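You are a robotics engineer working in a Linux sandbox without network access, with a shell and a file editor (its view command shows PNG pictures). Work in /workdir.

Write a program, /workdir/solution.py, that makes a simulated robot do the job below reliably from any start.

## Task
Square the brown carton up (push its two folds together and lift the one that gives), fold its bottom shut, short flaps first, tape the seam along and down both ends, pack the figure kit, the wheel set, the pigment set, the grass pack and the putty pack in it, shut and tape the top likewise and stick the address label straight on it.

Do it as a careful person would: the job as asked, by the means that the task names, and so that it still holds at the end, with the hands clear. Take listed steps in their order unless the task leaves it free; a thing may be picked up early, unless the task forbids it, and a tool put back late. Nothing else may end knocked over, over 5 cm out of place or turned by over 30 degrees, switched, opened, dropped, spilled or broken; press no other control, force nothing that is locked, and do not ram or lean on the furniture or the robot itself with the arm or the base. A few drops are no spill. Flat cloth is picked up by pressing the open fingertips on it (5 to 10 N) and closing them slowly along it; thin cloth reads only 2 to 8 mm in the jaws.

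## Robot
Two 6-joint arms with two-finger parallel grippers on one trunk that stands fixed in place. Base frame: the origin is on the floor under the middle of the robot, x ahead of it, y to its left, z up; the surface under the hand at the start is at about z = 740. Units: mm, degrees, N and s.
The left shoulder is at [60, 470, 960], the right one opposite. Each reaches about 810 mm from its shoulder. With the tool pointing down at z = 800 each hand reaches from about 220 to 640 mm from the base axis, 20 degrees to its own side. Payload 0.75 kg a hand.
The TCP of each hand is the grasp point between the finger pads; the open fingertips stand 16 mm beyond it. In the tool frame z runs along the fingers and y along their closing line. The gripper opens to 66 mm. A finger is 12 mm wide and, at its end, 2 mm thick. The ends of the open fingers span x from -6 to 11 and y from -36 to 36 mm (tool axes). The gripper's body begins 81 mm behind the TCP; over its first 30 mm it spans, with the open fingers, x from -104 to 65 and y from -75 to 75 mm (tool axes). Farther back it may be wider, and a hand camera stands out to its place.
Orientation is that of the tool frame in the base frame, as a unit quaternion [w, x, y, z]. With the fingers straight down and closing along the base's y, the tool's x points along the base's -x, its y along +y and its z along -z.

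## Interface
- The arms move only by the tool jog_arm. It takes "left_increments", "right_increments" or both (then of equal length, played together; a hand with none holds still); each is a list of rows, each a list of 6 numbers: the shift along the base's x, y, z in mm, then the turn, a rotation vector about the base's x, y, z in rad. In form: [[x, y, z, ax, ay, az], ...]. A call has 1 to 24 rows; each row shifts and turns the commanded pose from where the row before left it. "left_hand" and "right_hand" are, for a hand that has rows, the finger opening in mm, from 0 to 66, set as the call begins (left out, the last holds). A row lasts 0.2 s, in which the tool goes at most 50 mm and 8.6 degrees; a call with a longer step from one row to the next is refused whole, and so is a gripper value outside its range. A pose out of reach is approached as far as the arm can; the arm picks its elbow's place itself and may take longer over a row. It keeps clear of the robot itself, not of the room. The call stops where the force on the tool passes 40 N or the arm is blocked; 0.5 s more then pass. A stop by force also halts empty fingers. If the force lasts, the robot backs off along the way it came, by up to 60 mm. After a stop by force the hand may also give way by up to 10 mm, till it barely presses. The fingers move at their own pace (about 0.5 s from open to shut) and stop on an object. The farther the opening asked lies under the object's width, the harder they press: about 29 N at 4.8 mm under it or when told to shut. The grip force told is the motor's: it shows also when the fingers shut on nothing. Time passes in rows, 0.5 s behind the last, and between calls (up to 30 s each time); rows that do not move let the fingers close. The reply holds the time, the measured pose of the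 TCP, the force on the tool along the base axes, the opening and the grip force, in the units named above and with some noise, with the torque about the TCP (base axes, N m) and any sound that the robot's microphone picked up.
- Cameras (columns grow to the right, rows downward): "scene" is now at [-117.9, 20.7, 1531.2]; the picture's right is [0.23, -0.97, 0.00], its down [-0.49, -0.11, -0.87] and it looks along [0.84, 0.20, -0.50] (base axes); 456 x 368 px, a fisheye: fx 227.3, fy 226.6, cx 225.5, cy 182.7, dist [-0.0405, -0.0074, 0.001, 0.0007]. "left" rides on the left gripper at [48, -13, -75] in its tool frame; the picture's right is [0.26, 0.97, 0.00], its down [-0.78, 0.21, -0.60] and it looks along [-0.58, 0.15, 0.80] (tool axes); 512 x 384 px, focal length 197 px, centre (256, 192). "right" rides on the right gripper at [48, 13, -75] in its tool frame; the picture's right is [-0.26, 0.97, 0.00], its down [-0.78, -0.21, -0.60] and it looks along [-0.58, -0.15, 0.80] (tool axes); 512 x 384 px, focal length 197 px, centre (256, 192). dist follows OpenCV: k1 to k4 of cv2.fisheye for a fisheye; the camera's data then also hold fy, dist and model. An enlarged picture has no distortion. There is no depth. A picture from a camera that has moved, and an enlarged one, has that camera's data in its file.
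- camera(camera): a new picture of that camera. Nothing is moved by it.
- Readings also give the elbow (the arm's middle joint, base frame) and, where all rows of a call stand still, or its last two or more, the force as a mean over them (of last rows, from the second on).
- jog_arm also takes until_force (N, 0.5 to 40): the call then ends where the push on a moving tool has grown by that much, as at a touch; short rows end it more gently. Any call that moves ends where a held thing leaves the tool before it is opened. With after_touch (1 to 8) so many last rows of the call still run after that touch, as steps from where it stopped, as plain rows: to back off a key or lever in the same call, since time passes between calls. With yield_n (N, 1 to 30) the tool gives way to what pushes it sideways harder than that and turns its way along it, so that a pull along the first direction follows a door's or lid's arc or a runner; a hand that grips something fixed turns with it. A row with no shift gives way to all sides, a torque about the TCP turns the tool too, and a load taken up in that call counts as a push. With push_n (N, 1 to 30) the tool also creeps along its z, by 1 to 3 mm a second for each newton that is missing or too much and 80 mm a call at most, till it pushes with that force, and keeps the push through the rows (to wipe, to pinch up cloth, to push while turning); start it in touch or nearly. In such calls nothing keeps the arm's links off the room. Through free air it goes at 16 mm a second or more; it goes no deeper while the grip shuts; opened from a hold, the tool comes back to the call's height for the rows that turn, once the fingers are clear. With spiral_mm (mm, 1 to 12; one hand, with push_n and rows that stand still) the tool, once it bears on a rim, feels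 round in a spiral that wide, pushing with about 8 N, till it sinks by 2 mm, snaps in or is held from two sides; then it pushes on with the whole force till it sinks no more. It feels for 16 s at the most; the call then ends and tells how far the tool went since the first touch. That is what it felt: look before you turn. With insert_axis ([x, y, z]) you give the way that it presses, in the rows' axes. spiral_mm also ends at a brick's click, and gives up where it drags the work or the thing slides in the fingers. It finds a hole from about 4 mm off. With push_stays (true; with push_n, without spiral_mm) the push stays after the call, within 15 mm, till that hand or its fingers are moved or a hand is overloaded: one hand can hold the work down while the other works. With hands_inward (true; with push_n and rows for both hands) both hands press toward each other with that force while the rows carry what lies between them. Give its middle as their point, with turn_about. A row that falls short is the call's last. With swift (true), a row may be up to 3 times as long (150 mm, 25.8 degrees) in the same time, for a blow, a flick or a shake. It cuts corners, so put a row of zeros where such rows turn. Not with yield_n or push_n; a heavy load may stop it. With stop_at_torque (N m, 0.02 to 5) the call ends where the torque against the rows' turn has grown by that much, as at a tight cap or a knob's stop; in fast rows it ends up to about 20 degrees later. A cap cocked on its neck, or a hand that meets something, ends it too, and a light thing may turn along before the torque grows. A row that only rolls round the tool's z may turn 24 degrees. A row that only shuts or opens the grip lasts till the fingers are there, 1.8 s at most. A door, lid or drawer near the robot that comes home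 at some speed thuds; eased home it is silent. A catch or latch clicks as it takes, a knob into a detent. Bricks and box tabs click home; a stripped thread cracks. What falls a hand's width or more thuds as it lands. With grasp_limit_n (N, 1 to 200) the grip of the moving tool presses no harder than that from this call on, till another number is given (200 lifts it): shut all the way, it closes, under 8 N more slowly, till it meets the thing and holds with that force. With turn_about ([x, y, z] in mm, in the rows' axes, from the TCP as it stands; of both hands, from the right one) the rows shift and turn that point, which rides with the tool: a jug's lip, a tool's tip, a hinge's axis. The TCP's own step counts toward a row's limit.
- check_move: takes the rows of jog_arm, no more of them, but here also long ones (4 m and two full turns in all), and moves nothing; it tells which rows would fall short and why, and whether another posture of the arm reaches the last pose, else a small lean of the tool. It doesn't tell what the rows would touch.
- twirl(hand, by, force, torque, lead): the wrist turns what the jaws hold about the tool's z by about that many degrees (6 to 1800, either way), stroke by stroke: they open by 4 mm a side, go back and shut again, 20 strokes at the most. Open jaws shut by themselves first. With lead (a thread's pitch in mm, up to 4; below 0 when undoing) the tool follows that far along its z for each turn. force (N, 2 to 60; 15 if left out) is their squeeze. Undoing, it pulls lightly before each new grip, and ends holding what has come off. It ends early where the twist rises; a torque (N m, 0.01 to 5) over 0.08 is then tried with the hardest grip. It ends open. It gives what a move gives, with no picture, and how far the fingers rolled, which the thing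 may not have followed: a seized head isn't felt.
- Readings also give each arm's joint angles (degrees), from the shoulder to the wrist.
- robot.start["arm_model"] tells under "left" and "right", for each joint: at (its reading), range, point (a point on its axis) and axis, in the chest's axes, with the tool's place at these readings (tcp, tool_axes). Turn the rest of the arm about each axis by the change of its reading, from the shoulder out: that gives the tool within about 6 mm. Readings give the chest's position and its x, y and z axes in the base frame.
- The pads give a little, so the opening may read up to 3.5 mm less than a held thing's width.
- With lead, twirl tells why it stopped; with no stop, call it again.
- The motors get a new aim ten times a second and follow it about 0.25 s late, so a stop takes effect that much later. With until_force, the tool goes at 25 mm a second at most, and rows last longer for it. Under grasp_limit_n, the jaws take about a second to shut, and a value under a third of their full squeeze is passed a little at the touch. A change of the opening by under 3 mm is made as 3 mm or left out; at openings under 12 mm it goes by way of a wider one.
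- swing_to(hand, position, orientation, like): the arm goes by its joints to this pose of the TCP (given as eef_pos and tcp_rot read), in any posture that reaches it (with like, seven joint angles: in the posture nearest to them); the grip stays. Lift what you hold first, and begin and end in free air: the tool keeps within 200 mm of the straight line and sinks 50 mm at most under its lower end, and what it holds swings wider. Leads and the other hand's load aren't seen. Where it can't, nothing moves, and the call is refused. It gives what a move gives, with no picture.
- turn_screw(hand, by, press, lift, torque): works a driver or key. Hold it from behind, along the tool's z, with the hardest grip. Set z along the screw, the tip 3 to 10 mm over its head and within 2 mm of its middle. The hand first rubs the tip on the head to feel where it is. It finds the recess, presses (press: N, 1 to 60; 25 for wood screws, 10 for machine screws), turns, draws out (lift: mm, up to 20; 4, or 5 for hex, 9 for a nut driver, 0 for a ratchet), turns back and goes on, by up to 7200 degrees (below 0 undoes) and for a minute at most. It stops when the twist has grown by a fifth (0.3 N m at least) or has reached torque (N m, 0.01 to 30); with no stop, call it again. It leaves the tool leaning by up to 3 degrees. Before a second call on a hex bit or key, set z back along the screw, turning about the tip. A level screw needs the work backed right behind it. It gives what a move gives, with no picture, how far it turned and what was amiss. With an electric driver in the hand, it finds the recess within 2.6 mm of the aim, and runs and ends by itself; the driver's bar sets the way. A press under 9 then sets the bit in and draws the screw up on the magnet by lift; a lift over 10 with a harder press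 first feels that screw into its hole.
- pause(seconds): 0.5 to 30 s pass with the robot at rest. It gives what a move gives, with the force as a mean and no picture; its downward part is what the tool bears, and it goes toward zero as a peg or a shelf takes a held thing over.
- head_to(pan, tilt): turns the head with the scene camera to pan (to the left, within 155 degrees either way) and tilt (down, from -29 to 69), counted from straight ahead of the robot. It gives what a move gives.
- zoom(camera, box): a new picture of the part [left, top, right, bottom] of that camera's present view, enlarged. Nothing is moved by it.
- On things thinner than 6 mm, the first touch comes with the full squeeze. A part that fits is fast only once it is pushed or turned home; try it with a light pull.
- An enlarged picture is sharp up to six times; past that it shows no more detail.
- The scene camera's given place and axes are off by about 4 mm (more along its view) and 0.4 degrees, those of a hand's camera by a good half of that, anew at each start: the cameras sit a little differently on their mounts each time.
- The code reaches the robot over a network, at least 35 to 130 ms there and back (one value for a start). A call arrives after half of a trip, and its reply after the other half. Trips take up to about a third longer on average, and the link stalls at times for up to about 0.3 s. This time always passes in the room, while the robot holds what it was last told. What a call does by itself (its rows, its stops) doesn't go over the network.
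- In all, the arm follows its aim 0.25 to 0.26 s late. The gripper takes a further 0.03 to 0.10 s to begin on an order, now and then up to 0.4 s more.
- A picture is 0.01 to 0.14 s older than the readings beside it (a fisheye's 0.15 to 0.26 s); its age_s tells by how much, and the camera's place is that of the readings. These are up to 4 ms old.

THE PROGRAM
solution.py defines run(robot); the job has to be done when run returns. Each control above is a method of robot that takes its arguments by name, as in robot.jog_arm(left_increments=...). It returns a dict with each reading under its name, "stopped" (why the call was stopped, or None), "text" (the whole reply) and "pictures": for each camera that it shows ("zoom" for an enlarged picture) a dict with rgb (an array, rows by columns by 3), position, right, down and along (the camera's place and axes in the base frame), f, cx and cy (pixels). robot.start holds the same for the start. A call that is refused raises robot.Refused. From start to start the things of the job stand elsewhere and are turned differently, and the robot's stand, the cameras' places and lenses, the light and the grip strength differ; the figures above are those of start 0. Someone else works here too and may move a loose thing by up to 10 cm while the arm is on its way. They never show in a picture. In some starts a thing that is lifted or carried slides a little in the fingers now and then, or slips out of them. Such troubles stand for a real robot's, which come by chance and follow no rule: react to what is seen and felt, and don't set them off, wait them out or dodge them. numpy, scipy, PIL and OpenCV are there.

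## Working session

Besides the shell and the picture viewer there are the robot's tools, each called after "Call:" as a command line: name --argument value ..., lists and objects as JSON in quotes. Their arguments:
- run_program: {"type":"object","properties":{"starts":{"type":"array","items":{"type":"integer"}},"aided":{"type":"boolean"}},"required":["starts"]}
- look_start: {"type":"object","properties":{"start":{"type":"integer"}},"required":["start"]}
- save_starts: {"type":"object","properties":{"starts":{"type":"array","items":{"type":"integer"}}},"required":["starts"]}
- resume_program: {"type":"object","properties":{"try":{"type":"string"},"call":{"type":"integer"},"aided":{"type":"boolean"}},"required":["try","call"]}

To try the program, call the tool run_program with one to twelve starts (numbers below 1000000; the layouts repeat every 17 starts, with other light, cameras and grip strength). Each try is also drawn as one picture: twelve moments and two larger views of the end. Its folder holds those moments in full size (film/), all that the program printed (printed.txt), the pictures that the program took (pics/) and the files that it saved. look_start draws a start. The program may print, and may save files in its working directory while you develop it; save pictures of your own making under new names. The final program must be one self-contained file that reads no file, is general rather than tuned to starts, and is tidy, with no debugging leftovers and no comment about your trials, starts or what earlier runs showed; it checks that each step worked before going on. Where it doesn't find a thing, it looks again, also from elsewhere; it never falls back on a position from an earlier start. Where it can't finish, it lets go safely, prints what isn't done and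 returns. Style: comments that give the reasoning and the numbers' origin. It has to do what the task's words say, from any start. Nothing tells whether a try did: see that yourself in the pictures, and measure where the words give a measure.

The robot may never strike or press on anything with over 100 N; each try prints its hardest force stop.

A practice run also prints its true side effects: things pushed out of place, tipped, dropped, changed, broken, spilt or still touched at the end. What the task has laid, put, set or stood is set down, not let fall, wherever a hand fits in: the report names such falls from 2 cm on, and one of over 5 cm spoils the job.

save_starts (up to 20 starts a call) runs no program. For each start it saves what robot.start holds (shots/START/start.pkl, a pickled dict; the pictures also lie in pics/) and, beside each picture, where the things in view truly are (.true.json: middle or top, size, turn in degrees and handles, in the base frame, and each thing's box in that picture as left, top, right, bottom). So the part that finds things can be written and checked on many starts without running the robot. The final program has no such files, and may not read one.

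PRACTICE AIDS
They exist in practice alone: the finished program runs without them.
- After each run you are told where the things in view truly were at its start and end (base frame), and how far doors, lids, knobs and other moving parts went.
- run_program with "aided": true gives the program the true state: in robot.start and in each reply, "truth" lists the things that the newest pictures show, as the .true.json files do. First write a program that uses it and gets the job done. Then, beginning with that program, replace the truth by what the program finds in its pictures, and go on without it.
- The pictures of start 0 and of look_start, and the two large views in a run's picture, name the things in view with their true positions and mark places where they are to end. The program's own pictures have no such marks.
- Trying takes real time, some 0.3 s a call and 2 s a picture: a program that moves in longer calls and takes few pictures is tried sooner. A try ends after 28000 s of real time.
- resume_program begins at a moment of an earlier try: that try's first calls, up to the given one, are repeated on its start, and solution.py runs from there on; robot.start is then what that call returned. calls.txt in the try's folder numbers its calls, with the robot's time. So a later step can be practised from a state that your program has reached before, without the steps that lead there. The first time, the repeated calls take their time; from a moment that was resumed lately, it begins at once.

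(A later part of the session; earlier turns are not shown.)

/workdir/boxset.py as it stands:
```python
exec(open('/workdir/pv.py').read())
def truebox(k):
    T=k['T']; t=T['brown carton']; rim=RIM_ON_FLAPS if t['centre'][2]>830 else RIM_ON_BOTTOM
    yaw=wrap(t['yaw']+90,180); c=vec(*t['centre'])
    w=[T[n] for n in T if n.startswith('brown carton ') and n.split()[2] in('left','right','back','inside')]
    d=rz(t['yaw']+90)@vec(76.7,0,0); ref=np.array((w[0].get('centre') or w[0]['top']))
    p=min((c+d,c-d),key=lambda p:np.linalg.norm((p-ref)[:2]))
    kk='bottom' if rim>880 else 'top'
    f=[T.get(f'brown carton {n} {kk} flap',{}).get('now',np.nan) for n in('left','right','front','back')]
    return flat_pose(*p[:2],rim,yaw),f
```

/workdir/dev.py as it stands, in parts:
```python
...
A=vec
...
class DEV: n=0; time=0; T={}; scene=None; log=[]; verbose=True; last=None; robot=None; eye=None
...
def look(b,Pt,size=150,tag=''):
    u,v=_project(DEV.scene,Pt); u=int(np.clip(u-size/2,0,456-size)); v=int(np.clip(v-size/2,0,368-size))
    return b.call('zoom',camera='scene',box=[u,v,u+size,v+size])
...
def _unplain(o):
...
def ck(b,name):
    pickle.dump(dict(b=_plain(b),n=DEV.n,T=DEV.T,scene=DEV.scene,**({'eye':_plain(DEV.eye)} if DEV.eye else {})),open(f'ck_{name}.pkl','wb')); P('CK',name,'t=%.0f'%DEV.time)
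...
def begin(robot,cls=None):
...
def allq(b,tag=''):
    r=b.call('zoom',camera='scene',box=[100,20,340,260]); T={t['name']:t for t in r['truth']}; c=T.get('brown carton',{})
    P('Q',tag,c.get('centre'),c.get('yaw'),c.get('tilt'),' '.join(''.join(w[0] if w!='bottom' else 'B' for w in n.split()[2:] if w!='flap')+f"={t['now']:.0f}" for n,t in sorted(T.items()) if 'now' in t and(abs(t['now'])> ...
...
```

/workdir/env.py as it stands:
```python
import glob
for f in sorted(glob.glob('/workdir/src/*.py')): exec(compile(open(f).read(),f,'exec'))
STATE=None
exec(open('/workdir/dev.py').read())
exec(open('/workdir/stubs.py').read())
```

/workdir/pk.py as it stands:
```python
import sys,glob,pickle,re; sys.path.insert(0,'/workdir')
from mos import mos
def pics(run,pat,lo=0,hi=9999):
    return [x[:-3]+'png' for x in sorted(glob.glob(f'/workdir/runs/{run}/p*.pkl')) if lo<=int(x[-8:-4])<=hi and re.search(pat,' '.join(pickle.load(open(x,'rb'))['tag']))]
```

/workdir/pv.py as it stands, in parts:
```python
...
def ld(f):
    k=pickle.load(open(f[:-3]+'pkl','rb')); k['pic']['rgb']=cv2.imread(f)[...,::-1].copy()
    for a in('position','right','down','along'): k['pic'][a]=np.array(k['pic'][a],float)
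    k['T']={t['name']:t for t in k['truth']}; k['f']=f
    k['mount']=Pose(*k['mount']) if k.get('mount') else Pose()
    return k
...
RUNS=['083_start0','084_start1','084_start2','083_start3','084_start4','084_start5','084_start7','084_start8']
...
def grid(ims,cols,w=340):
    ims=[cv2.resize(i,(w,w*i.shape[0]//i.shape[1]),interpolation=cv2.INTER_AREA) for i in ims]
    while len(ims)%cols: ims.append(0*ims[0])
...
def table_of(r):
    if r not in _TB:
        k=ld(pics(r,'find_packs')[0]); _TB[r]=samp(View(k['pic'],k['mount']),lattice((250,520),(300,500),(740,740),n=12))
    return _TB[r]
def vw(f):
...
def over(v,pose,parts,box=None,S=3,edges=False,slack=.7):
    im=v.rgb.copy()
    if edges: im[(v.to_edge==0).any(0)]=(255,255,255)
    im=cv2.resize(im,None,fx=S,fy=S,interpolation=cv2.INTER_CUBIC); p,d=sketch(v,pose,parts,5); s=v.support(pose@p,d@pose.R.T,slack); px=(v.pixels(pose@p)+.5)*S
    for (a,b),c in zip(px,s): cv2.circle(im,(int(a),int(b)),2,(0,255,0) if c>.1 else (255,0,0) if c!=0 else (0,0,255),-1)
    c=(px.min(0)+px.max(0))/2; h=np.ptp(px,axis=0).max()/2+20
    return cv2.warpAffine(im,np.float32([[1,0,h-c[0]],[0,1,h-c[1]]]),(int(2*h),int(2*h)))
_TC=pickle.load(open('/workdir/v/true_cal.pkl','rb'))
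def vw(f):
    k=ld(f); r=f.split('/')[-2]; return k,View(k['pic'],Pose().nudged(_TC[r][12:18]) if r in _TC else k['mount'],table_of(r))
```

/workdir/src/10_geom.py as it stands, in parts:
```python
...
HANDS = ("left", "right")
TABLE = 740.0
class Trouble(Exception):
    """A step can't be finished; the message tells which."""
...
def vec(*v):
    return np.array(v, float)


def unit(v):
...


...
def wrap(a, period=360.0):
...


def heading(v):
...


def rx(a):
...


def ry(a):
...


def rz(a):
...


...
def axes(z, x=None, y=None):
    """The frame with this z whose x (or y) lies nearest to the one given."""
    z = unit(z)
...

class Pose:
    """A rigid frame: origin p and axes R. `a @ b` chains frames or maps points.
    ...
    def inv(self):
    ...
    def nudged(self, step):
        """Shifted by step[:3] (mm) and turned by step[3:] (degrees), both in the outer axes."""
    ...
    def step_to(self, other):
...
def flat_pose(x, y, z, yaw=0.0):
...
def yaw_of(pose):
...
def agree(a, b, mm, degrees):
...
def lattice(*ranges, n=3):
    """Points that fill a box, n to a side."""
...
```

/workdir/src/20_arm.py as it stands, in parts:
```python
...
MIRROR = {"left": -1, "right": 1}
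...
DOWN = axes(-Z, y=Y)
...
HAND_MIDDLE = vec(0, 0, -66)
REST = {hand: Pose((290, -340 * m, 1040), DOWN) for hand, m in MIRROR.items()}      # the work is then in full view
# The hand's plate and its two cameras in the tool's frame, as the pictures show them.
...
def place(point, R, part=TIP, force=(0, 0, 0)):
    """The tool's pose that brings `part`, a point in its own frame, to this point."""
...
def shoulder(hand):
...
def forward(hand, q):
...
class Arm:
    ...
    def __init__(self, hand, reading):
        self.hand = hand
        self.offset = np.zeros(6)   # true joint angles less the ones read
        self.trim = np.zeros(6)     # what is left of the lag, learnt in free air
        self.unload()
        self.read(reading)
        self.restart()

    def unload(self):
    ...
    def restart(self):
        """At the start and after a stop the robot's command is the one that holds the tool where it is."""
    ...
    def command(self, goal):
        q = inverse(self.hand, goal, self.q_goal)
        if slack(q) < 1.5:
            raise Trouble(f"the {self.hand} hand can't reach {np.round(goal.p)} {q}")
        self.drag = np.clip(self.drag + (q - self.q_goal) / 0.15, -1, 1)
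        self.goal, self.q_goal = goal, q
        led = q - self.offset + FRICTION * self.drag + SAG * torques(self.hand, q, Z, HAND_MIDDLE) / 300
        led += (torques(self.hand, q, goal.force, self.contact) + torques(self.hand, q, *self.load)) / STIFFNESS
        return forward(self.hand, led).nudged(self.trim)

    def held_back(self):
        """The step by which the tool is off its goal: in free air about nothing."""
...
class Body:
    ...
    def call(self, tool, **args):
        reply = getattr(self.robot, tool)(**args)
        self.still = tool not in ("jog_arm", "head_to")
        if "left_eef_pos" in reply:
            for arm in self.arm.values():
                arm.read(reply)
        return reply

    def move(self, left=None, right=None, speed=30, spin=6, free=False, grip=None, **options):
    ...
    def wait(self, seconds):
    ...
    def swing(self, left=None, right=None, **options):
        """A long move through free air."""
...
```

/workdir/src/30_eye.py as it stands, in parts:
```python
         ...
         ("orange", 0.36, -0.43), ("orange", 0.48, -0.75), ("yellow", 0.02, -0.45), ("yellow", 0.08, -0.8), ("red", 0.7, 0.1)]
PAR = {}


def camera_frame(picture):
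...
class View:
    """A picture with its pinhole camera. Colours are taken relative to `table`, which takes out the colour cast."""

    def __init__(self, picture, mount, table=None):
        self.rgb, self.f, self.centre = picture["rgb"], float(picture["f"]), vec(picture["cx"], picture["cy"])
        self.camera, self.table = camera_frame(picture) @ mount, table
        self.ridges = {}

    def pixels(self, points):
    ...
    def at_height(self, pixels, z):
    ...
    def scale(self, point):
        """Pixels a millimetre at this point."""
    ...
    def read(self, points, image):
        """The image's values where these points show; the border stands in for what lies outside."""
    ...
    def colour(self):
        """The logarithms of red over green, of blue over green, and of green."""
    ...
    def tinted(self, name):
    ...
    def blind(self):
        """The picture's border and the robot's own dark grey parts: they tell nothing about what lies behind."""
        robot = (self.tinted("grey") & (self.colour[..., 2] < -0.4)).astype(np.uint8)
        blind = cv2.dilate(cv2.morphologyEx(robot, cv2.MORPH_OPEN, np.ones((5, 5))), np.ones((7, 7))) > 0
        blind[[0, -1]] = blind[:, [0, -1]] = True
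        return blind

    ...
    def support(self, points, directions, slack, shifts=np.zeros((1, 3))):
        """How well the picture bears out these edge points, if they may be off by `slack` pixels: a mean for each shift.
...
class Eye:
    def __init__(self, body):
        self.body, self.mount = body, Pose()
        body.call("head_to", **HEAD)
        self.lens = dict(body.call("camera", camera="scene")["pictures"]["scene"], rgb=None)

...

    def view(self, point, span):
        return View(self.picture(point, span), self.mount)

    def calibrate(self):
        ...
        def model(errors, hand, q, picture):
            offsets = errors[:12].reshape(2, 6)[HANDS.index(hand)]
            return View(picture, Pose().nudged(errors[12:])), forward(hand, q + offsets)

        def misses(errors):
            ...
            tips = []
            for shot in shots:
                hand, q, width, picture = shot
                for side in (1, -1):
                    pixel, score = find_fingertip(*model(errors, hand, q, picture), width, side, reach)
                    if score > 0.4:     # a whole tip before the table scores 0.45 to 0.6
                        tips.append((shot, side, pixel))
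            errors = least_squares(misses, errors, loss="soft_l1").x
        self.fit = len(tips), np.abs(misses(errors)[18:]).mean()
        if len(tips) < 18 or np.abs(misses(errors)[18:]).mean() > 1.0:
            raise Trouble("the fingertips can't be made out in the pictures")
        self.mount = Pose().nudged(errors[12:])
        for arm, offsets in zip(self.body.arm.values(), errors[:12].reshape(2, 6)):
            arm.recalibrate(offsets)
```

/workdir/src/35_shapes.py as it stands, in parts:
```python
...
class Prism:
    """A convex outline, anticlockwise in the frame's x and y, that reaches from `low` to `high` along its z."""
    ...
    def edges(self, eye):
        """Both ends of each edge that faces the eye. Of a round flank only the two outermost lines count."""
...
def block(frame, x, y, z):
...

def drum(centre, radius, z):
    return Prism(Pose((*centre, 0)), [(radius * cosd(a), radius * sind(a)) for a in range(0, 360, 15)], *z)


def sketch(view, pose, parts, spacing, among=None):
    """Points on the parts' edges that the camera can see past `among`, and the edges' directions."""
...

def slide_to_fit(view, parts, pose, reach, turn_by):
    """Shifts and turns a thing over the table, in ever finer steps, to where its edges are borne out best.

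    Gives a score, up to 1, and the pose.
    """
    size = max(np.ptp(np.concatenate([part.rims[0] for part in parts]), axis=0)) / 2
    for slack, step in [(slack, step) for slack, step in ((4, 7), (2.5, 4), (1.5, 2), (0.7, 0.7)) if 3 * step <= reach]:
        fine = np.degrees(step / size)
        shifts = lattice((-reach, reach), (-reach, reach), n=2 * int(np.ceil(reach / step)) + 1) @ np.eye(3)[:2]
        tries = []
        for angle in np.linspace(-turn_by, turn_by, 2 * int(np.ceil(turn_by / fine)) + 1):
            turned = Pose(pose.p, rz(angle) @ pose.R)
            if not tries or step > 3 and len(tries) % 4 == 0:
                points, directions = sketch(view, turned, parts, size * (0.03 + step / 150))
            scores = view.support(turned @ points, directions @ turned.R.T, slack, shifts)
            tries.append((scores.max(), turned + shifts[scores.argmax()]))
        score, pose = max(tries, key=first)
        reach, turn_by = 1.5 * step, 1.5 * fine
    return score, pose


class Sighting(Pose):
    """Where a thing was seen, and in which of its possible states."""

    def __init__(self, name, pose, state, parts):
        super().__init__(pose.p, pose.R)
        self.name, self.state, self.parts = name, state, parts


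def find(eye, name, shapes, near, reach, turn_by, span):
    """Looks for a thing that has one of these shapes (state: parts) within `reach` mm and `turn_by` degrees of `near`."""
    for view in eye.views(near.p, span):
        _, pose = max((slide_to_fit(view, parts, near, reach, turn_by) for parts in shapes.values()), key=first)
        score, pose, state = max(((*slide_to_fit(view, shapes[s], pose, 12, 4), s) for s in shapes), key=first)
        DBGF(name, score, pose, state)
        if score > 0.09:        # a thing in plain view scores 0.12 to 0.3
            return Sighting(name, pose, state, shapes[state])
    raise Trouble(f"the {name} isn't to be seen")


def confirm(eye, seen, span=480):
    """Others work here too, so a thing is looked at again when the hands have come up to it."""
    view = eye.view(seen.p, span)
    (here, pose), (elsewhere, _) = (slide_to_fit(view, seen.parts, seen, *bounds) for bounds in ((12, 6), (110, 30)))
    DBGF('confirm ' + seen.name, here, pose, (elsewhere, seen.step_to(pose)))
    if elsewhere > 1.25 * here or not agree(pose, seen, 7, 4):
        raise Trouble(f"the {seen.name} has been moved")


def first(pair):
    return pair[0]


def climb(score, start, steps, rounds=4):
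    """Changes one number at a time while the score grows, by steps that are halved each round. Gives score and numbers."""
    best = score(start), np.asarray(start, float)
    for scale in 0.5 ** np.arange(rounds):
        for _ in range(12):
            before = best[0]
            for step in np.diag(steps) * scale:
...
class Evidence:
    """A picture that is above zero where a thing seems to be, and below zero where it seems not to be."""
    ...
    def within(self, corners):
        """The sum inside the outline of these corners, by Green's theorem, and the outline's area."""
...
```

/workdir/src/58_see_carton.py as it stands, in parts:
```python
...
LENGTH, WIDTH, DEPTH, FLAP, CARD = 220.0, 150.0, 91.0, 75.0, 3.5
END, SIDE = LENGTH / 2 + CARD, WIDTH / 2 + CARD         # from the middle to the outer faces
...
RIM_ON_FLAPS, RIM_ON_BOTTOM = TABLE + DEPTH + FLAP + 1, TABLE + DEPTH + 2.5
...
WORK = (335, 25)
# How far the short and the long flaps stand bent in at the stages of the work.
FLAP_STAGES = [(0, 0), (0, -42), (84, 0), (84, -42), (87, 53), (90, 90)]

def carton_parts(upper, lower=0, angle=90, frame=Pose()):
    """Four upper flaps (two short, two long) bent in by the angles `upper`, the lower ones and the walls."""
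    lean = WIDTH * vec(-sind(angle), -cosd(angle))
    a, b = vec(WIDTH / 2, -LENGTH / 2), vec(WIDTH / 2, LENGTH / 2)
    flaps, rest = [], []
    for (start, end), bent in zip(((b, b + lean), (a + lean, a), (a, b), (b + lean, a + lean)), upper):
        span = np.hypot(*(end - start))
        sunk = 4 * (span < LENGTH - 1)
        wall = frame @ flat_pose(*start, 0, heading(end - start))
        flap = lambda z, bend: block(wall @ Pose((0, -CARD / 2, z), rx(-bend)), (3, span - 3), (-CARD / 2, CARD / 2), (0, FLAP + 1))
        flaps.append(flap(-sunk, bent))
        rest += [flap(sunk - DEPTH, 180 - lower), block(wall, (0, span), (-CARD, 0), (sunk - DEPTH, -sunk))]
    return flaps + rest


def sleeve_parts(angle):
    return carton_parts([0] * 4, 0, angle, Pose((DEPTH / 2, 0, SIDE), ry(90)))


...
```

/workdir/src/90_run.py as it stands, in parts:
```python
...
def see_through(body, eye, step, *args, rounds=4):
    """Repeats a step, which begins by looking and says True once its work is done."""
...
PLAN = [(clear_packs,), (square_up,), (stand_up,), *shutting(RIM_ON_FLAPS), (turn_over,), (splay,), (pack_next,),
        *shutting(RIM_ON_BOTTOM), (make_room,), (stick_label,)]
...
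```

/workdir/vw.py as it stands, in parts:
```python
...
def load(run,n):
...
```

View /workdir/v/a.png

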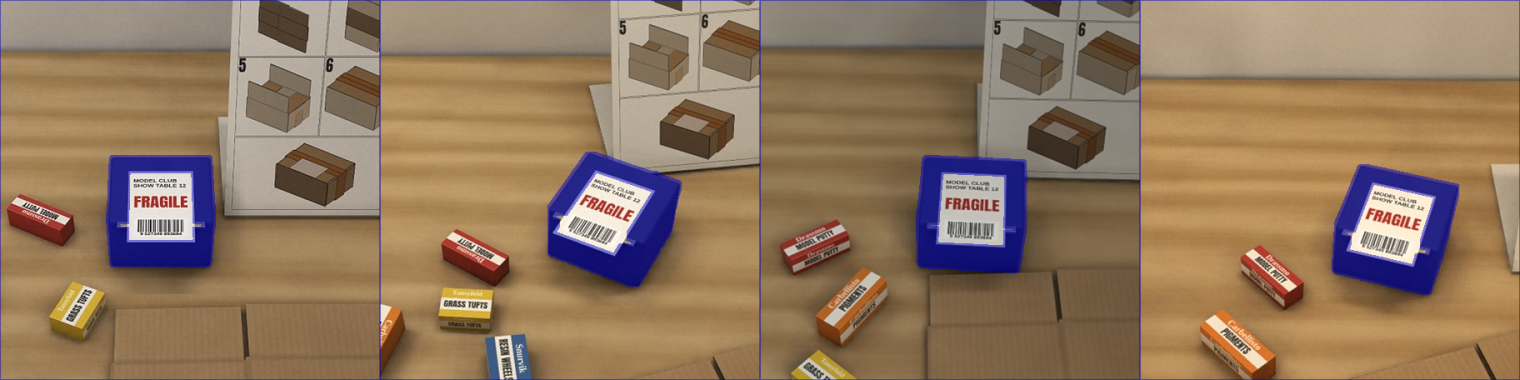

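```bash
cd /workdir; cat > t.py <<'E'
exec(open('/workdir/boxset.py').read())
LP=[block(Pose(),(-57,57),(-38,38),(-.2,0))]
S=[]
for r in RUNS:
    k,v=vw(pics(r,'t_find_label')[0]); t=k['T']['address label']; b=flat_pose(*t['centre'][:2],815,wrap(t['yaw']+90,180))
    bl=np.zeros(v.rgb.shape[:2],bool); bl[[0,-1]]=bl[:,[0,-1]]=True; v.blind=bl
    s,p=slide_to_fit(v,LP,flat_pose(585,-40,815),130,40); print(s,b.inv()@p.p,yaw_of(p)-yaw_of(b)); S.append((v,p))
print(k['T']['label feeder'],t)
def parts(a): return LP+[block(Pose(),(a[0],a[1]),(-a[2],a[2]),(-75,a[3]))]
def sc(a,sl): return sum(v.support(p@q,d@p.R.T,sl)[0] for v,p in S for q,d in [sketch(v,p,parts(a),3)])
a=[-33,86,60,-1]
for sl in (2.5,1.5,.7): c,a=climb(lambda a:sc(a,sl),a,(3,3,3,.1)); print(c/8,a)
E
python3 t.py
```

```text
0.32486305 [-1.   0.9  0. ] 0.0
0.31318298 [-1.5  0.8  0. ] 0.33333333333333215
0.15308607 [-38.1 -18.3   0. ] -3.2697801352254263
0.30832943 [-0.7 -0.2  0. ] 0.11089713995566441
0.3271652 [-1.2  0.1  0. ] 0.0
0.30816782 [-0.2  2.6  0. ] 0.555769526711007
0.3365543 [-1.3  0.5  0. ] 0.24838176470068296
0.31388944 [-0.4  1.   0. ] -0.4072647599704431Traceback (most recent call last):
  File "/workdir/t.py", line 8, in <module>
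    print(k['T']['label feeder'],t)
          ~~~~~~^^^^^^^^^^^^^^^^
KeyError: 'label feeder'
```

```bash
cd /workdir; python3 - <<'E'
s=open('/workdir/src/35_shapes.py').read()
a=s.index("def slide_to_fit"); b=s.index("class Sighting")
s=s[:a]+'''def slide_to_fit(view, parts, pose, reach, turn_by):
    """Shifts and turns a thing over the table, in ever finer steps, to where its edges are borne out best.

    Gives a score, up to 1, and the pose.
    """
    slack, step = next(level for level in ((4, 7), (2.5, 4), (1.5, 2), (0.7, 0.7)) if 3 * level[1] <= reach)
    size = max(np.ptp(np.concatenate([part.rims[0] for part in parts]), axis=0)) / 2
    fine = np.degrees(step / size)
    shifts = lattice((-reach, reach), (-reach, reach), n=2 * int(np.ceil(reach / step)) + 1) @ np.eye(3)[:2]
    tries = []
    for n, angle in enumerate(np.linspace(-turn_by, turn_by, 2 * int(np.ceil(turn_by / fine)) + 1)):
        turned = Pose(pose.p, rz(angle) @ pose.R)
        if n == 0 or step > 3 and n % 4 == 0:
            points, directions = sketch(view, turned, parts, size * (0.03 + step / 150))
        scores = view.support(turned @ points, directions @ turned.R.T, slack, shifts)
        tries += [(scores[i], turned + shifts[i]) for i in np.argsort(scores)[-8:]]
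    if step < 1:
        return max(tries, key=first)
    best = []       # the coarsest steps can mislead, so four different places are followed up
    for _, pose in sorted(tries, key=first, reverse=True):
        if len(best) < (4 if step > 5 else 1) and not any(agree(pose, other, 15, 4 * fine) for other in best):
            best.append(pose)
    return max((slide_to_fit(view, parts, pose, 1.75 * step, 1.5 * fine) for pose in best), key=first)


'''+s[b:]
open('/workdir/src/35_shapes.py','w').write(s)
s=open('/workdir/t.py').read().replace("print(k['T']['label feeder'],t)","")
s+='''
for v,p in S: s,q=slide_to_fit(v,parts(a),flat_pose(585,-40,815),130,40); print(s,q.p-p.p)
'''
open('/workdir/t.py','w').write(s)
E
python3 t.py
```

```text
0.32527947 [-0.8  0.4  0. ] 0.0
0.31332147 [-1.3  0.8  0. ] 0.33333333333333215
0.3122705 [0.  1.2 0. ] 0.8514952332594432
0.3087522 [-0.8 -0.   0. ] 0.11089713995566441
0.32715657 [-1.5  0.2  0. ] 0.0
0.30834436 [0.1 2.8 0. ] 0.555769526711007
0.33636105 [-1.6  0.4  0. ] 0.24838176470068296
0.3139172 [-0.3  1.   0. ] -0.4072647599704431
0.2837391 [-22.5  83.4  59.2  -0.3]
0.32980013 [-22.5  83.4  59.2  -0.3]
0.30146545 [-22.1  82.6  59.2  -0.3]
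0.31453195 [0. 0. 0.]
0.28795096 [0. 0. 0.]
0.3061381 [0. 0. 0.]
0.27902028 [0. 0. 0.]
0.30464303 [0.4 0.  0. ]
0.29573974 [-0.  0.  0.]
0.30871576 [0. 0. 0.]
0.30676645 [0. 0. 0.]
```

```bash
cd /workdir; cp -r src src_old2; python3 - <<'E'
import re
def sub(f,*pairs):
    s=open('/workdir/src/'+f).read()
    for a,b in pairs:
        assert a in s,(f,a)
        s=s.replace(a,b)
    open('/workdir/src/'+f,'w').write(s)
sub('20_arm.py',
 ("REST = {hand: Pose((290, -340 * m, 1040), DOWN) for hand, m in MIRROR.items()}      # the work is then in full view",
  "REST = {hand: Pose((290, -380 * m, 1150), DOWN) for hand, m in MIRROR.items()}      # all the table is then in view"),
 ("""        self.unload()
        self.read(reading)""","""        self.put_down = None        # how to get rid of what is in the fingers, should a step fail
        self.unload()
        self.read(reading)"""),
 ("""raise Trouble(f"the {self.hand} hand can't reach {np.round(goal.p)} {q}")""","""raise Trouble(f"the {self.hand} hand can't reach {np.round(goal.p)}")"""),
 ("""        reply = getattr(self.robot, tool)(**args)
""","""        try:
            reply = getattr(self.robot, tool)(**args)
        except self.robot.Refused as refusal:
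            for arm in self.arm.values():
                arm.restart()
            raise Trouble(f"the robot refused to {tool}: {refusal}")
"""))
s=open('/workdir/src/30_eye.py').read()
s=s.replace("PAR = {}\n","")
s=s.replace('''    def __init__(self, picture, mount, table=None):
        self.rgb, self.f, self.centre = picture["rgb"], float(picture["f"]), vec(picture["cx"], picture["cy"])
        self.camera, self.table = camera_frame(picture) @ mount, table
        self.ridges = {}
''','''    def __init__(self, picture, camera, table=None, masked=True):
        self.rgb, self.f, self.centre = picture["rgb"], float(picture["f"]), vec(picture["cx"], picture["cy"])
        self.camera, self.table, self.masked = camera, table, masked
        self.ridges = {}
''')
s=s.replace('''        """The picture's border and the robot's own dark grey parts: they tell nothing about what lies behind."""
        robot = (self.tinted("grey") & (self.colour[..., 2] < -0.4)).astype(np.uint8)
''','''        """The picture's border and, unless a dark thing is sought, the robot's own dark grey parts."""
        robot = np.uint8(self.tinted("grey") & (self.colour[..., 2] < -0.4) & self.masked)
''')
s=s.replace('''        self.body, self.mount = body, Pose()
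''','''        self.body, self.mount, self.table = body, Pose(), None
        self.feeder = self.gun_home = None      # where these were seen; both are needed again later
''')
s=s.replace('''    def view(self, point, span):
        return View(self.picture(point, span), self.mount)
''','''    def view(self, point, span, masked=True):
        picture = self.picture(point, span)
        return View(picture, camera_frame(picture) @ self.mount, self.table, masked)

    def hand_view(self, hand, masked=True):
        """From a hand's camera, whose place is told by the joint readings and so has their errors."""
        self.body.wait(0.5)
        picture, arm = self.body.call("camera", camera=hand)["pictures"][hand], self.body.arm[hand]
        camera = arm.pose @ forward(hand, arm.q - arm.offset).inv() @ camera_frame(picture)
        return View(picture, camera, np.median(picture["rgb"][::4, ::4], (0, 1)), masked)

    def views(self, point, span, masked=True):
        """Looks at a place for as long as more is asked for: twice from the head, then from above with each free hand."""
        yield self.view(point, span, masked)
        yield self.view(point, 1.4 * span, masked)
        for hand in HANDS[::1 if point[1] > 0 else -1]:
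            line = (point - shoulder(hand)) * (1, 1, 0)
            if self.body.arm[hand].put_down is None and np.linalg.norm(line) < 760:
                spot = shoulder(hand) + unit(line) * np.clip(np.linalg.norm(line) - 150, 280, 460) + 100 * Z
                self.body.swing(**{hand: Pose(spot, rz(heading(line)) @ ry(12) @ DOWN)}, grip={hand: 66})
                view = self.hand_view(hand, masked)
                self.body.rest([hand])
                yield view
''')
s=s.replace("return View(picture, Pose().nudged(errors[12:])), forward","return View(picture, camera_frame(picture) @ Pose().nudged(errors[12:])), forward")
s=s.replace("        self.fit = len(tips), np.abs(misses(errors)[18:]).mean()\n","        DBG('cal', len(tips), np.abs(misses(errors)[18:]).mean(), errors)\n")
s+='''        self.body.rest()
        bare = lattice((250, 520), (300, 500), (TABLE, TABLE), n=12)
        view = self.view(bare.mean(0), 500)
        self.table = np.median(view.read(bare, view.rgb), 0)
        return True
'''
open('/workdir/src/30_eye.py','w').write(s)
s=open('/workdir/src/35_shapes.py').read()
a=s.index("class Sighting"); b=s.index("def first(pair)")
s=s[:a]+'''class Sighting(Pose):
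    """Where a thing was seen, and in which of its possible states."""

    def __init__(self, pose, name, state, parts, masked):
        super().__init__(pose.p, pose.R)
        self.name, self.state, self.parts, self.masked = name, state, parts, masked


def find(eye, name, shapes, near, reach, turn_by, span=480, masked=True):
    """Looks for a thing within `reach` mm and `turn_by` degrees of `near`, a pose on the floor under it.

    For each state that it may be in, `shapes` gives its frame over that pose and its parts in that frame.
    """
    def best(view, near, reach, turn_by):
        score, pose, state = max(((*slide_to_fit(view, parts, near @ frame, reach, turn_by), state)
                                  for state, (frame, parts) in shapes.items()), key=first)
        return score, pose, state, pose @ shapes[state][0].inv()

    for view in eye.views(near.p + max(frame.p[2] for frame, _ in shapes.values()) * Z, span, masked):
        score, pose, state, under = best(view, near, reach, turn_by)
        if len(shapes) > 1:
            score, pose, state, _ = best(view, under, 12, 4)
        DBGF(name, score, pose, state)
        if score > 0.09:        # a thing in plain view scores 0.12 to 0.3
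            return Sighting(pose, name, state, shapes[state][1], masked)
    raise Trouble(f"the {name} isn't to be seen")


def confirm(eye, seen, span=480):
    """Others work here too, so a thing is looked at again when the hands have come up to it."""
    view = eye.view(seen.p, span, seen.masked)
    (here, pose), (elsewhere, _) = (slide_to_fit(view, seen.parts, seen, *bounds) for bounds in ((12, 6), (110, 30)))
    DBG('confirm', seen.name, '%.2f %.2f' % (here, elsewhere), seen.step_to(pose)[[0, 1, 5]])
    if elsewhere > 1.3 * here or not agree(pose, seen, 7, 4):
        raise Trouble(f"the {seen.name} has been moved")


'''+s[b:]
s=s.replace('''def drum(centre, radius, z):
    return Prism(Pose((*centre, 0)), ''','''def drum(centre, radius, z):
    return Prism(Pose((*centre, 0)), ''')
open('/workdir/src/35_shapes.py','w').write(s)
E
cat > src/48_see_packs.py <<'E'
# ---------------------------------------------------------------- finding the packs

# Length, width, height and colour, from the pictures.
PACKS = {"figure kit": (84, 52, 26), "wheel set": (66, 44, 30), "pigment set": (88, 34, 34),
         "grass pack": (58, 42, 24), "putty pack": (78, 30, 28)}
PACK_TINTS = dict(zip(PACKS, ("green", "blue", "orange", "yellow", "red")))


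class Pack(Pose):
    """A pack as it lies on the table: its frame is in the middle of its top, x along the longer side of that."""

    def __init__(self, name, size, x, y, yaw):
        super().__init__((x, y, TABLE + size[2]), rz(yaw))
        self.name, self.size = name, size
        self.low, self.high = np.multiply(size, (-0.5, -0.5, -1)), np.multiply(size, (0.5, 0.5, 0))
        self.corners = self @ lattice(*zip(self.low, self.high), n=2)


def pack_evidence(view, name):
    """A pack is its colour with white print. Other packs and the robot may be in front of it."""
    own = view.tinted(PACK_TINTS[name])
    beside = cv2.dilate(np.uint8(own), np.ones((15, 15))) > 0
    table = view.tinted("brown") & (view.colour[..., 2] > -1)
    return Evidence(view, np.select([own, view.white & beside, table, view.blind], [1, 0.6, -0.8, 0], -0.1))


def fit_pack(view, name, middle, sizes, yaws):
    """A score up to 1 and the pack near this point that explains the picture best; in doubt it lies flat."""
    evidence, fits = pack_evidence(view, name), []
    for size, yaw in itertools.product(sizes, yaws):
        start = view.at_height(view.pixels(middle), TABLE + size[2] / 2)
        total, at = climb(lambda at: evidence.within(Pack(name, size, *at).corners)[0], (*start[:2], yaw), (4, 4, 8))
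        fits.append((total * (1 if size == PACKS[name] else 0.9), Pack(name, size, *at)))
    total, pack = max(fits, key=first)
    return total / evidence.within(pack.corners)[1], pack


def spot_pack(view, name):
    """Fits the pack where its colour is densest beside white print, lying flat, on its side or on its end."""
    length, width, height = PACKS[name]
    places = lattice((190, 760), (-330, 800), n=150) @ np.eye(3)[:2] + (TABLE + 15) * Z
    size = int(30 * view.scale(view.at_height(np.divide(view.rgb.shape[1::-1], 2), TABLE)))
    own, white = (cv2.blur(np.float32(mask), (size, size)) for mask in (view.tinted(PACK_TINTS[name]), view.white))
    likely = np.pad((own * np.minimum(white, 0.1))[1:-1, 1:-1], 1)
    sizes = [(length, width, height), (length, height, width), (width, height, length)]
    return fit_pack(view, name, places[view.read(places, likely).argmax()], sizes, (0, 45, 90, 135))


def find_packs(eye, names):
    """The packs on the table, from pictures of its left part and of its middle."""
    best = {}
    for views in zip(*(eye.views(vec(450, y, TABLE), 620) for y in (500, -20))):
        for view, name in itertools.product(views, names):
            best[name] = max(best.get(name, (0, None)), spot_pack(view, name), key=first)
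        DBGK(best)
        missing = [name for name in names if best[name][0] < 0.2]      # a pack in plain view scores 0.3 to 0.75
        if not missing:
            return {name: best[name][1] for name in names}
    raise Trouble(f"the {missing[0]} isn't to be seen")


def close_look(eye, pack):
    """The same pack from a picture that shows it large: good to about a millimetre and a degree."""
    for view in eye.views(pack.p, 300):
        score, closer = spot_pack(view, pack.name)
        DBGK({pack.name: (score, closer)})
        if score > 0.2:
            return closer
    raise Trouble(f"the {pack.name} isn't to be seen")


def confirm_pack(eye, pack):
    view = eye.view(pack.p, 300)
    total, area = pack_evidence(view, pack.name).within(pack.corners)
    best = fit_pack(view, pack.name, pack @ (pack.low * Z / 2), [pack.size], [yaw_of(pack)])[0]
    DBG('confirm', pack.name, '%.2f %.2f' % (total / area, best))
    if total / area < max(0.05, 0.7 * best):
        raise Trouble(f"the {pack.name} has been moved")


def find_packed(eye, box):
    """The packs whose colour shows in the open carton; even one that lies under another shows 4 square cm."""
    view = eye.view(box.p - 30 * Z, 320)
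    opening = box @ lattice((-WIDTH / 2, WIDTH / 2), (-LENGTH / 2, LENGTH / 2), (0, 0), n=2)
    shown = {name: Evidence(view, cv2.erode(np.uint8(view.tinted(tint)), np.ones((3, 3)))).within(opening)[0]
             / view.scale(box.p) ** 2 for name, tint in PACK_TINTS.items()}
    DBG('packed', np.round(list(shown.values())))
    return [name for name in PACKS if shown[name] > 120]
E
python3 - <<'E'
s=open('/workdir/src/58_see_carton.py').read()
a=s.index("# How far the short and the long"); b=s.index("def carton_parts")
s=s[:a]+'''# How far the short and the long flaps stand bent in at the stages of the work, in degrees.
UPRIGHT, SPLAYED, AJAR, CLOSED = (0, 0), (0, -42), (87, 53), (90, 90)


'''+s[b:]
s=s[:s.index("def sleeve_parts")]+'''def sleeves(*angles):
    """The shapes of the lying carton with its end walls raised by these angles."""
    return {a: (Pose(TABLE * Z), carton_parts([0] * 4, 0, a, Pose((DEPTH / 2, 0, SIDE), ry(90)))) for a in angles}


def boxes(rim, *stages):
    """The shapes of the standing carton with its upper flaps at these stages."""
    return {(short, long): (Pose(rim * Z), carton_parts([short, short, long, long], 90 * (rim == RIM_ON_BOTTOM)))
            for short, long in stages}


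def find_sleeve(eye):
    rough = find(eye, "carton", sleeves(2, 14, 35, 60, 78, 89), flat_pose(365, -95, 0), 160, 40, span=640)
    angles = (2, 6, 10, 14, 19, 25) if rough.state < 20 else rough.state + np.arange(-12, 10, 1.5)
    return find(eye, "carton", sleeves(*angles), rough - TABLE * Z, 14, 4, span=560)


def find_carton(eye, shapes, spot=WORK, yaw=0, turn_by=35):
    return find(eye, "carton", shapes, flat_pose(*spot, 0, yaw), 110, turn_by)


def taped(view, frame, stretch):
    """Whether tape, which is far more orange than card, runs all along this stretch of the frame's y."""
    orange = view.colour[..., 0] - view.colour[..., 1]
    def tint(x, y):
        return np.median(view.read(frame @ lattice((x - 12, x + 12), (y - 3, y + 3), (0, 0), n=5), orange))

    contrast = [tint(0, y) - (tint(-48, y) + tint(48, y)) / 2 for y in stretch]
    DBG('tape', np.round(100 * np.array(contrast)).astype(int))
    return min(contrast) > 0.2      # tape gives about 0.5, bare card 0
'''
open('/workdir/src/58_see_carton.py','w').write(s)
E
cat > src/68_see_gun.py <<'E'
# ---------------------------------------------------------------- finding the tape gun

# The gun's frame is in its middle: x from the handle to the roller, z along the roller's axle. Measured in pictures.
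HANDLE, ROLL, ROLLER = vec(-95, -17, 0), vec(41, 6.5, 0), vec(141.5, -51.5, 0)
GUN_FOOT, GUN_MIDDLE, ROLLER_RADIUS, GUN_WEIGHT = vec(149, -55, -27), vec(35, 0, 0), 12, 3.5
GUN_PARTS = [block(Pose(), (-147, -21), (-27, -7), (-13.5, 13.5)), drum(ROLL[:2], 54, (-24, 24)),
             drum(ROLL[:2], 36.5, (-24.4, 24.4)), drum(ROLLER[:2], 13.5, (-23, 23)),
             Prism(Pose(), [(-33, -33), (101, -51), (142, -58.5), (147, -49.5), (73, 18), (-32, 20)], -28, -27)]
# It lies on its plate; after a fall it may also lie on the other side, or stand on its roll or on its roller.
GUN_SHAPES = {state: (place((TABLE + height) * Z, R, ROLL), GUN_PARTS) for state, R, height in (
    ("flat", np.eye(3), 29), ("upside down", rx(180), 27),
    ("on its roll", ry(-21) @ rx(-90), 54), ("on its roller", ry(-7) @ rx(90), 57))}


def find_gun(eye):
    """First by its colours, as the only place with much orange and much red, then by its edges."""
    view = eye.view(vec(400, -300, TABLE), 900)
    places = lattice((190, 650), (-700, 150), n=120) @ np.eye(3)[:2] + (TABLE + 45) * Z
    size = int(110 * view.scale(vec(400, -450, TABLE)))
    orange, red = (cv2.blur(np.float32(view.tinted(tint)), (size, size)) for tint in ("orange", "red"))
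    roll = places[view.read(places, orange * red).argmax()]
    return find(eye, "tape gun", GUN_SHAPES, Pose(roll * (1, 1, 0)), 50, 180)


def in_hand(swing, along, across=0, twist=0, aside=0, roll=0):
    """The gun's frame in the tool's, with the handle between the pads."""
    return place((across, aside, along), ry(swing) @ axes(-X, x=Z) @ rz(twist) @ rx(roll), HANDLE)


def find_held_gun(body, eye):
    """The gun swings between the pads under its own weight and slides a little, so it is looked at before each use."""
    arm = body.arm["right"]
    for span in (360, 460):
        view = eye.view(arm.pose @ vec(-50, 0, 110), span, masked=False)
        points, directions = sketch(view, arm.pose @ in_hand(-25, 15), GUN_PARTS, 4)

        def score(numbers, slack):
            gun = arm.pose @ in_hand(*numbers)
            usual = np.divide(numbers[2:], (12, 12, 4, 12))     # the pads leave it little room these ways
            return view.support(gun @ points, directions @ gun.R.T, slack)[0] * (1 - usual @ usual / 4)

        starts = sorted(lattice((-56, 4), (-20, 60), n=21), key=lambda numbers: -score([*numbers, 0, 0, 0, 0], 3))
        fits = [climb(lambda n: score(n, 1.5), [*start, 0, 0, 0, 0], (1, 2, 2, 1, 1, 1), 2) for start in starts[:4]]
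        best, numbers = climb(lambda n: score(n, 0.7), max(fits, key=first)[1], (0.5, 1, 1, 0.5, 0.5, 0.5), 2)
        DBGH(body, best, numbers)
        if best > 0.12:         # it scores about 0.24
            return in_hand(*numbers)
    raise Trouble("the tape gun isn't to be seen in the hand")
E
python3 - <<'E'
s=open('/workdir/pv.py').read()
s=s.replace("View(k['pic'],k['mount'])","View(k['pic'],camera_frame(k['pic'])@k['mount'])")
s=s[:s.index("_TC=pickle")]+'''_TC=pickle.load(open('/workdir/v/true_cal.pkl','rb'))
def vw(f,masked=True,true=True):
    k=ld(f); r=f.split('/')[-2]; return k,View(k['pic'],camera_frame(k['pic'])@(Pose().nudged(_TC[r][12:18]) if true and r in _TC else k['mount']),k.get('table') if k.get('table') is not None else table_of(r),masked)
class OEye:
    """offline eye that always shows one stored picture"""
    def __init__(s,f,true=True): s.f=f; s.true=true; s.k=ld(f); DEV.T=s.k['T']
    def view(s,p,span,masked=True): return vw(s.f,masked,s.true)[1]
    def views(s,p,span,masked=True): yield s.view(p,span,masked)
def P(*a): print(*a)
'''
s=s.replace("s=v.support(pose@p,d@pose.R.T,slack)","s=[v.support(pose@p[i:i+1],d[i:i+1]@pose.R.T,slack)[0] for i in range(len(p))]")
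open('/workdir/pv.py','w').write(s)
E
cat > stubs.py <<'E'
# ======== debugging hooks ========
def _t(name):
    t=DEV.T.get(name); return t if t and t.get('n',DEV.n)>=DEV.n-3 else None
def DBG(*a): P('  ',*a)
def truebox(T):
    t=T['brown carton']; yaw=wrap(t['yaw']+90,180); c=vec(*t['centre'])
    w=[T[n] for n in T if n.startswith('brown carton ') and n.split()[2] in('left','right','back','inside') and T[n].get('n')==t.get('n')]
    d=rz(t['yaw']+90)@vec(76.7,0,0); ref=np.array((w[0].get('centre') or w[0]['top']))
    return min((c+d,c-d),key=lambda p:np.linalg.norm((p-ref)[:2])),yaw
def flaps():
    n=DEV.T['brown carton'].get('n')
    return ' '.join(''.join(w[0] if w!='bottom' else 'B' for w in k.split()[2:] if w!='flap')+f"={t['now']:.1f}" for k,t in sorted(DEV.T.items()) if 'now' in t and t.get('n')==n and abs(t['now'])>.9 and k[13:] not in('back wall','right wall'))
def DBGF(name,score,pose,state):
    e=''
    try:
        if name=='carton' and _t('brown carton'):
            t=_t('brown carton'); p,yaw=truebox(DEV.T) if pose.p[2]>800 else (vec(*t['centre']),t['yaw']+90)
            e=f"err {(pose.p-p)[:2]} {wrap(yaw_of(pose)-yaw,180):.1f} {flaps()}"
        elif name=='tape gun' and _t('red tape gun'):
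            t=_t('red tape gun'); e=f"err {pose.p-t['centre']} {wrap(yaw_of(pose)-t['yaw'],180):.1f} tilt {t['tilt']}"
        elif 'label' in name and _t('address label'):
            t=_t('address label'); e=f"err {pose.p-t['centre']} {wrap(yaw_of(pose)-t['yaw']-90,180):.1f}"
    except Exception as x: e=repr(x)
    P('   see',name,'%.2f'%score,state,pose.p.round(),round(yaw_of(pose),1),e)
def DBGK(best):
    o=[]
    for n,(s,p) in best.items():
        t=_t(n); o.append(f"{n[:3]} {s:.2f}"+('' if p is None else ('' if p.size==PACKS[n] else f' {p.size}')+(f" {(p.p-t['centre'])[:2].round()}{wrap(yaw_of(p)-t['yaw'],180):.0f}"+(f" tilt{t['tilt']}" if t['tilt'] else '') if t else f' {p.p[:2].round()}')))
    P('   packs','; '.join(o))
def DBGH(body,best,numbers):
    e=''; t=_t('red tape gun')
    if t:
        a=body.arm['right']; c=A(*t['centre']); d=unit(c-A(*t['handles'][0])); z=unit(np.cross(d,a.pose.R[:,1]))
        e=a.pose@in_hand(*numbers)@ROLLER-Pose(c,np.column_stack([d,np.cross(z,d),z])@rz(-10.6))@vec(143,-45.5,0)
    P('   held %.2f'%best,numbers,e)
def DBGA(tag,frame,body,look=False):
    P('  ',tag,*[x for h,a in body.arm.items() if a.goal.p[2]<1100 for x in(h[0].upper(),frame.inv()@(a.pose@a.contact),'e',a.held_back()[:3],'F',a.force.round())])
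    if look and DEV.T: allq(body)
def DBGP(body,hand,name,want):
    if DEV.T and DEV.deep:
        look(body,want.p,76); t=DEV.T[name]
        P('  set',name,want.inv()@t['centre']+PACKS[name][2]/2*Z,round(wrap(t['yaw']-yaw_of(want),180)),t['tilt'],body.arm[hand].width,body.arm[hand].held_back()[:3])
def DBGT(body,step,trouble):
    import traceback
    P('TROUBLE',step.__name__,trouble,[f'{f.name}:{f.lineno}' for f in traceback.extract_tb(trouble.__traceback__)][1:]); ck(body,f'trouble{DEV.n}')
DEV.deep=False
def drive(robot,steps):
    """runs the steps, with a checkpoint behind each"""
    b=begin(robot)
    if STATE is None or 'eye' not in STATE: eye=Eye(b)
    else: eye=_unplain(STATE['eye']); eye.body=b
    DEV.eye=eye; DEV.scene=eye.lens
    for s in steps:
        name=getattr(s,'__name__','x')
        try: s(b,eye)
        except Trouble as e:
            DBGT(b,s,e); P('GAVE UP'); return
        ck(b,name)
    P('ALL DONE')
def plan(first=0,last=99):
    def mk(i,s):
        f=lambda b,eye: see_through(b,eye,*s[1:]); f.__name__=f's{i:02d}_{s[2].__name__}'; return f
    return [mk(i,s) for i,s in enumerate(PLAN) if first<=i<=last]
def rest(b,eye): b.rest()
E
cat > t.py <<'E'
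exec(open('/workdir/pv.py').read())
import time
class B: pass
for r in RUNS:
    f=pics(r,'t_find_held_gun')
    for x in f[:4]:
        e=OEye(x,False); b=B(); a=B(); a.pose=Pose(*e.k['arms']['right'][:2]); b.arm={'right':a}; t=time.time()
        try: find_held_gun(b,e)
        except Trouble as q: print(q)
print(time.time()-t)
for x in pics('084_start4','t_find_gun')[4:8]+pics('083_start3','t_find_gun')[:2]:
    e=OEye(x); t=time.time(); g=find_gun(e); confirm(e,g); print(time.time()-t)
for r in RUNS:
  for x in pics(r,'t_find_packed'):
    e=OEye(x); p,yaw=truebox(e.k['T']); find_packed(e,flat_pose(*p[:2],RIM_ON_BOTTOM,yaw))
E
OMP_NUM_THREADS=1 python3 t.py
```

```text
   held 0.24 [-24.   17.   -3.    0.5   0.    2. ] [ 6.2 -2.1  3.1]
   held 0.25 [-24.   17.   -1.    0.    1.    1.8] [-0.1 -3.7  3. ]
   held 0.24 [-24.8  15.5  -2.   -0.5   0.5   1.8] [ 2.8 -5.5 -1.5]
   held 0.24 [-15.8  18.   -2.5   0.8   0.2   1. ] [5.3 2.  3.2]
   held 0.23 [-17.2  24.   -4.5   0.5   0.5   1.8] [11.5  0.5  4. ]
   held 0.25 [-15.5  30.   -3.    0.    0.5   0.8] [ 2.1 -1.   6.5]
   held 0.23 [-15.8  30.   -5.5  -0.2   0.2   1.8] [ 6.2 -1.9  2.1]
   held 0.24 [-7.5 34.5 -4.   1.   0.2  1.5] [9.4 2.6 5.4]
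   held 0.24 [-19.5   7.    0.    1.    0.    1.8] [-3.7 -3.3  5.4]
   held 0.23 [-20.    6.5   2.    0.   -0.5   2. ] [-2.4 -6.4  2.9]
   held 0.22 [-20.    7.5   1.    0.    0.    2. ] [-4.5 -4.5  3.3]
   held 0.23 [-13.5  10.   -0.5   0.5   0.    0.8] [-3.9 -3.5  4.4]
   held 0.25 [-27.2  16.5  -0.5   0.5   0.    2. ] [ 0.2 -0.9  2. ]
   held 0.25 [-27.2  16.    0.    0.5  -0.5   1.8] [-3.8 -2.5  2. ]
   held 0.24 [-26.8  16.    0.    0.2  -0.2   0.8] [-4.3 -3.6  0.4]
   held 0.23 [-18.2  17.    0.    0.    0.    0.8] [-0.2  2.4  2.3]
   held 0.25 [-33.   12.    2.    0.5  -0.2   1.8] [-1.9 -3.4  0.7]
   held 0.25 [-32.5  11.    2.    0.5  -0.2   1.8] [-2.2 -6.8  0.7]
   held 0.24 [-32.   10.    2.    0.5   0.    1. ] [-1.8 -5.5 -0.2]
   held 0.23 [-21.5  13.    0.    0.5  -0.2   0.2] [-2.2 -3.4  0. ]
   held 0.23 [-13.8  15.5  -2.    0.5   0.5   1.5] [ 3.2 -3.7  3.5]
   held 0.24 [-12.5  15.   -1.    0.    0.2   1.8] [-6.5 -3.6  2.7]
   held 0.20 [-10.   18.   -2.   -1.5   1.    0.5] [-16.8   7.7  14.5]
   held 0.23 [-7.5 21.  -3.   1.   0.5  1.5] [0.3 0.2 5.3]
   held 0.25 [-17.8  13.5  -1.    0.8  -0.2   2. ] [ 0.6 -2.4 -0.8]
   held 0.25 [-17.2  12.5   2.    0.    0.    2. ] [-1.7 -3.6 -0.7]
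   held 0.24 [-17.   12.5   0.   -0.8   0.2   1.5] [-3.  -2.1  0.7]
   held 0.26 [-10.   16.   -1.    1.    0.5   1.2] [-1.9  0.5 -0.3]
   held 0.24 [-13.5  13.5  -0.5   0.8  -0.2   1.2] [ 2.5 -2.2  0.8]
   held 0.24 [-13.   11.5   2.5   0.    0.    1.5] [-4.5 -3.   1.3]
   held 0.23 [-11.2  14.5   0.5  -1.2   0.5   0.5] [-11.8   3.5   7.2]
   held 0.23 [-9.8 17.5 -2.   1.   0.2  0.5] [0.2 1.8 0.7]
0.7362692356109619
   see tape gun 0.21 flat [ 398. -482.  769.] -11.9 err [-4.5  3.3  0. ] 1.1 tilt 0
   confirm tape gun 0.21 0.21 [0. 0. 0.]
2.346508741378784
   see tape gun 0.15 flat [ 397. -480.  769.] -11.7 err [-5.1  4.7  0. ] 1.3 tilt 0
   confirm tape gun 0.15 0.15 [0. 0. 0.]
2.455017566680908
   see tape gun 0.16 on its roll [ 320. -439.  785.] -5.5 err [-3.9  2.6 -3.6] 0.5 tilt 90
   confirm tape gun 0.16 0.16 [0.  0.  0.1]
2.3699238300323486
   see tape gun 0.13 on its roll [ 321. -440.  785.] -5.5 err [-2.7  2.2 -3.6] 0.5 tilt 90
   confirm tape gun 0.13 0.13 [0. 0. 0.]
2.5500636100769043
   see tape gun 0.20 flat [ 343. -540.  769.] -8.7 err [-3.8  4.   0. ] 1.3 tilt 0
   confirm tape gun 0.20 0.20 [0. 0. 0.]
2.7263216972351074
   see tape gun 0.17 flat [ 343. -540.  769.] -8.7 err [-3.8  3.9  0. ] 1.3 tilt 0
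   confirm tape gun 0.17 0.17 [0. 0. 0.]
2.7476963996887207
   packed [0. 0. 0. 0. 0.]
   packed [1664.    0.    0.    3.    0.]
   packed [1667. 1257.    0.    3.    0.]
   packed [1724. 1245.  999.    6.    0.]
   packed [1679. 1180. 1039. 1262.    0.]
   packed [1708. 1176. 1049.  566.  983.]
   packed [  0.   0. 915.  64.   0.]
   packed [1733.    0.  818.  130.    0.]
   packed [1617.  941.  186.   45.    0.]
   packed [1706.  946. 1502.   16.    0.]
   packed [1599.  932. 1357. 1283.    0.]
   packed [1629.  928. 1465.  547.  951.]
   packed [0. 0. 3. 8. 0.]
   packed [1725.    0.    0.   13.    0.]
   packed [1745. 1327.    0.   15.    0.]
   packed [1761. 1322. 1220.    9.    0.]
   packed [1747. 1294. 1278. 1309.    0.]
   packed [1707. 1300. 1308.  698. 1090.]
   packed [  0.   0. 372.  38.   0.]
   packed [1398.    0.  334.   85.    0.]
   packed [1390.  941.   32.   41.    0.]
   packed [1396.  930. 1173.   30.    0.]
   packed [1415.  880. 1169. 1244.    0.]
   packed [1371.  883. 1193.  594.  991.]
   packed [0. 0. 0. 5. 0.]
   packed [1718.    0.    0.    0.    0.]
   packed [1730. 1294.    0.    6.    0.]
   packed [1758. 1313. 1229.   12.    0.]
   packed [1718. 1138. 1283. 1200.    0.]
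   packed [1724. 1100. 1325.  533. 1053.]
   packed [  0.   0. 467. 578.   0.]
   packed [1527.    0.  349.  865.    0.]
   packed [1536.  833.   96.  337.    0.]
   packed [1560.  826. 1430.  242.    0.]
   packed [1459.  810. 1359. 1626.    0.]
   packed [1458.  803. 1629.  846.  966.]
   packed [  0.   0. 317. 154.   0.]
   packed [1630.    0.  270.  197.    0.]
   packed [1617.    0.  330.  154.    0.]
   packed [1584.  897.   44.  163.    0.]
   packed [1584.  894. 1302.   79.    0.]
   packed [1569.  908. 1351. 1331.    0.]
   packed [1574.  884. 1477.  670. 1094.]
   packed [   0.    0. 1730.  106.    0.]
   packed [1524.    0. 1553.  236.    0.]
   packed [1512.  940.  527.  176.    0.]
   packed [1506.  938. 2012.  104.    0.]
   packed [1520.  920. 2020. 1382.    0.]
   packed [1553.  912. 2349.  581.  992.]
```

```bash
cd /workdir; cat > t.py <<'E'
exec(open('/workdir/pv.py').read())
ims=[]
for r,i in(('084_start5',2),('084_start8',2)):
    x=pics(r,'t_find_held_gun')[i]; e=OEye(x,False)
    class B: pass
    b=B(); a=B(); a.pose=Pose(*e.k['arms']['right'][:2]); b.arm={'right':a}
    h=find_held_gun(b,e); v=e.view(0,0,False); ims.append(over(v,a.pose@h,GUN_PARTS))
for r,i in(('084_start5',1),('084_start8',5)):
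    k,v=vw(pics(r,'t_find_packed')[i]); ims.append(v.rgb)
    u=v.colour; ims.append(np.uint8(np.dstack([v.tinted('orange'),v.tinted('yellow'),v.white])*255))
grid(ims,3,w=456)
E
OMP_NUM_THREADS=1 python3 t.py
```

```text
   held 0.20 [-10.   18.   -2.   -1.5   1.    0.5] [-16.8   7.7  14.5]
   held 0.23 [-11.2  14.5   0.5  -1.2   0.5   0.5] [-11.8   3.5   7.2]
```

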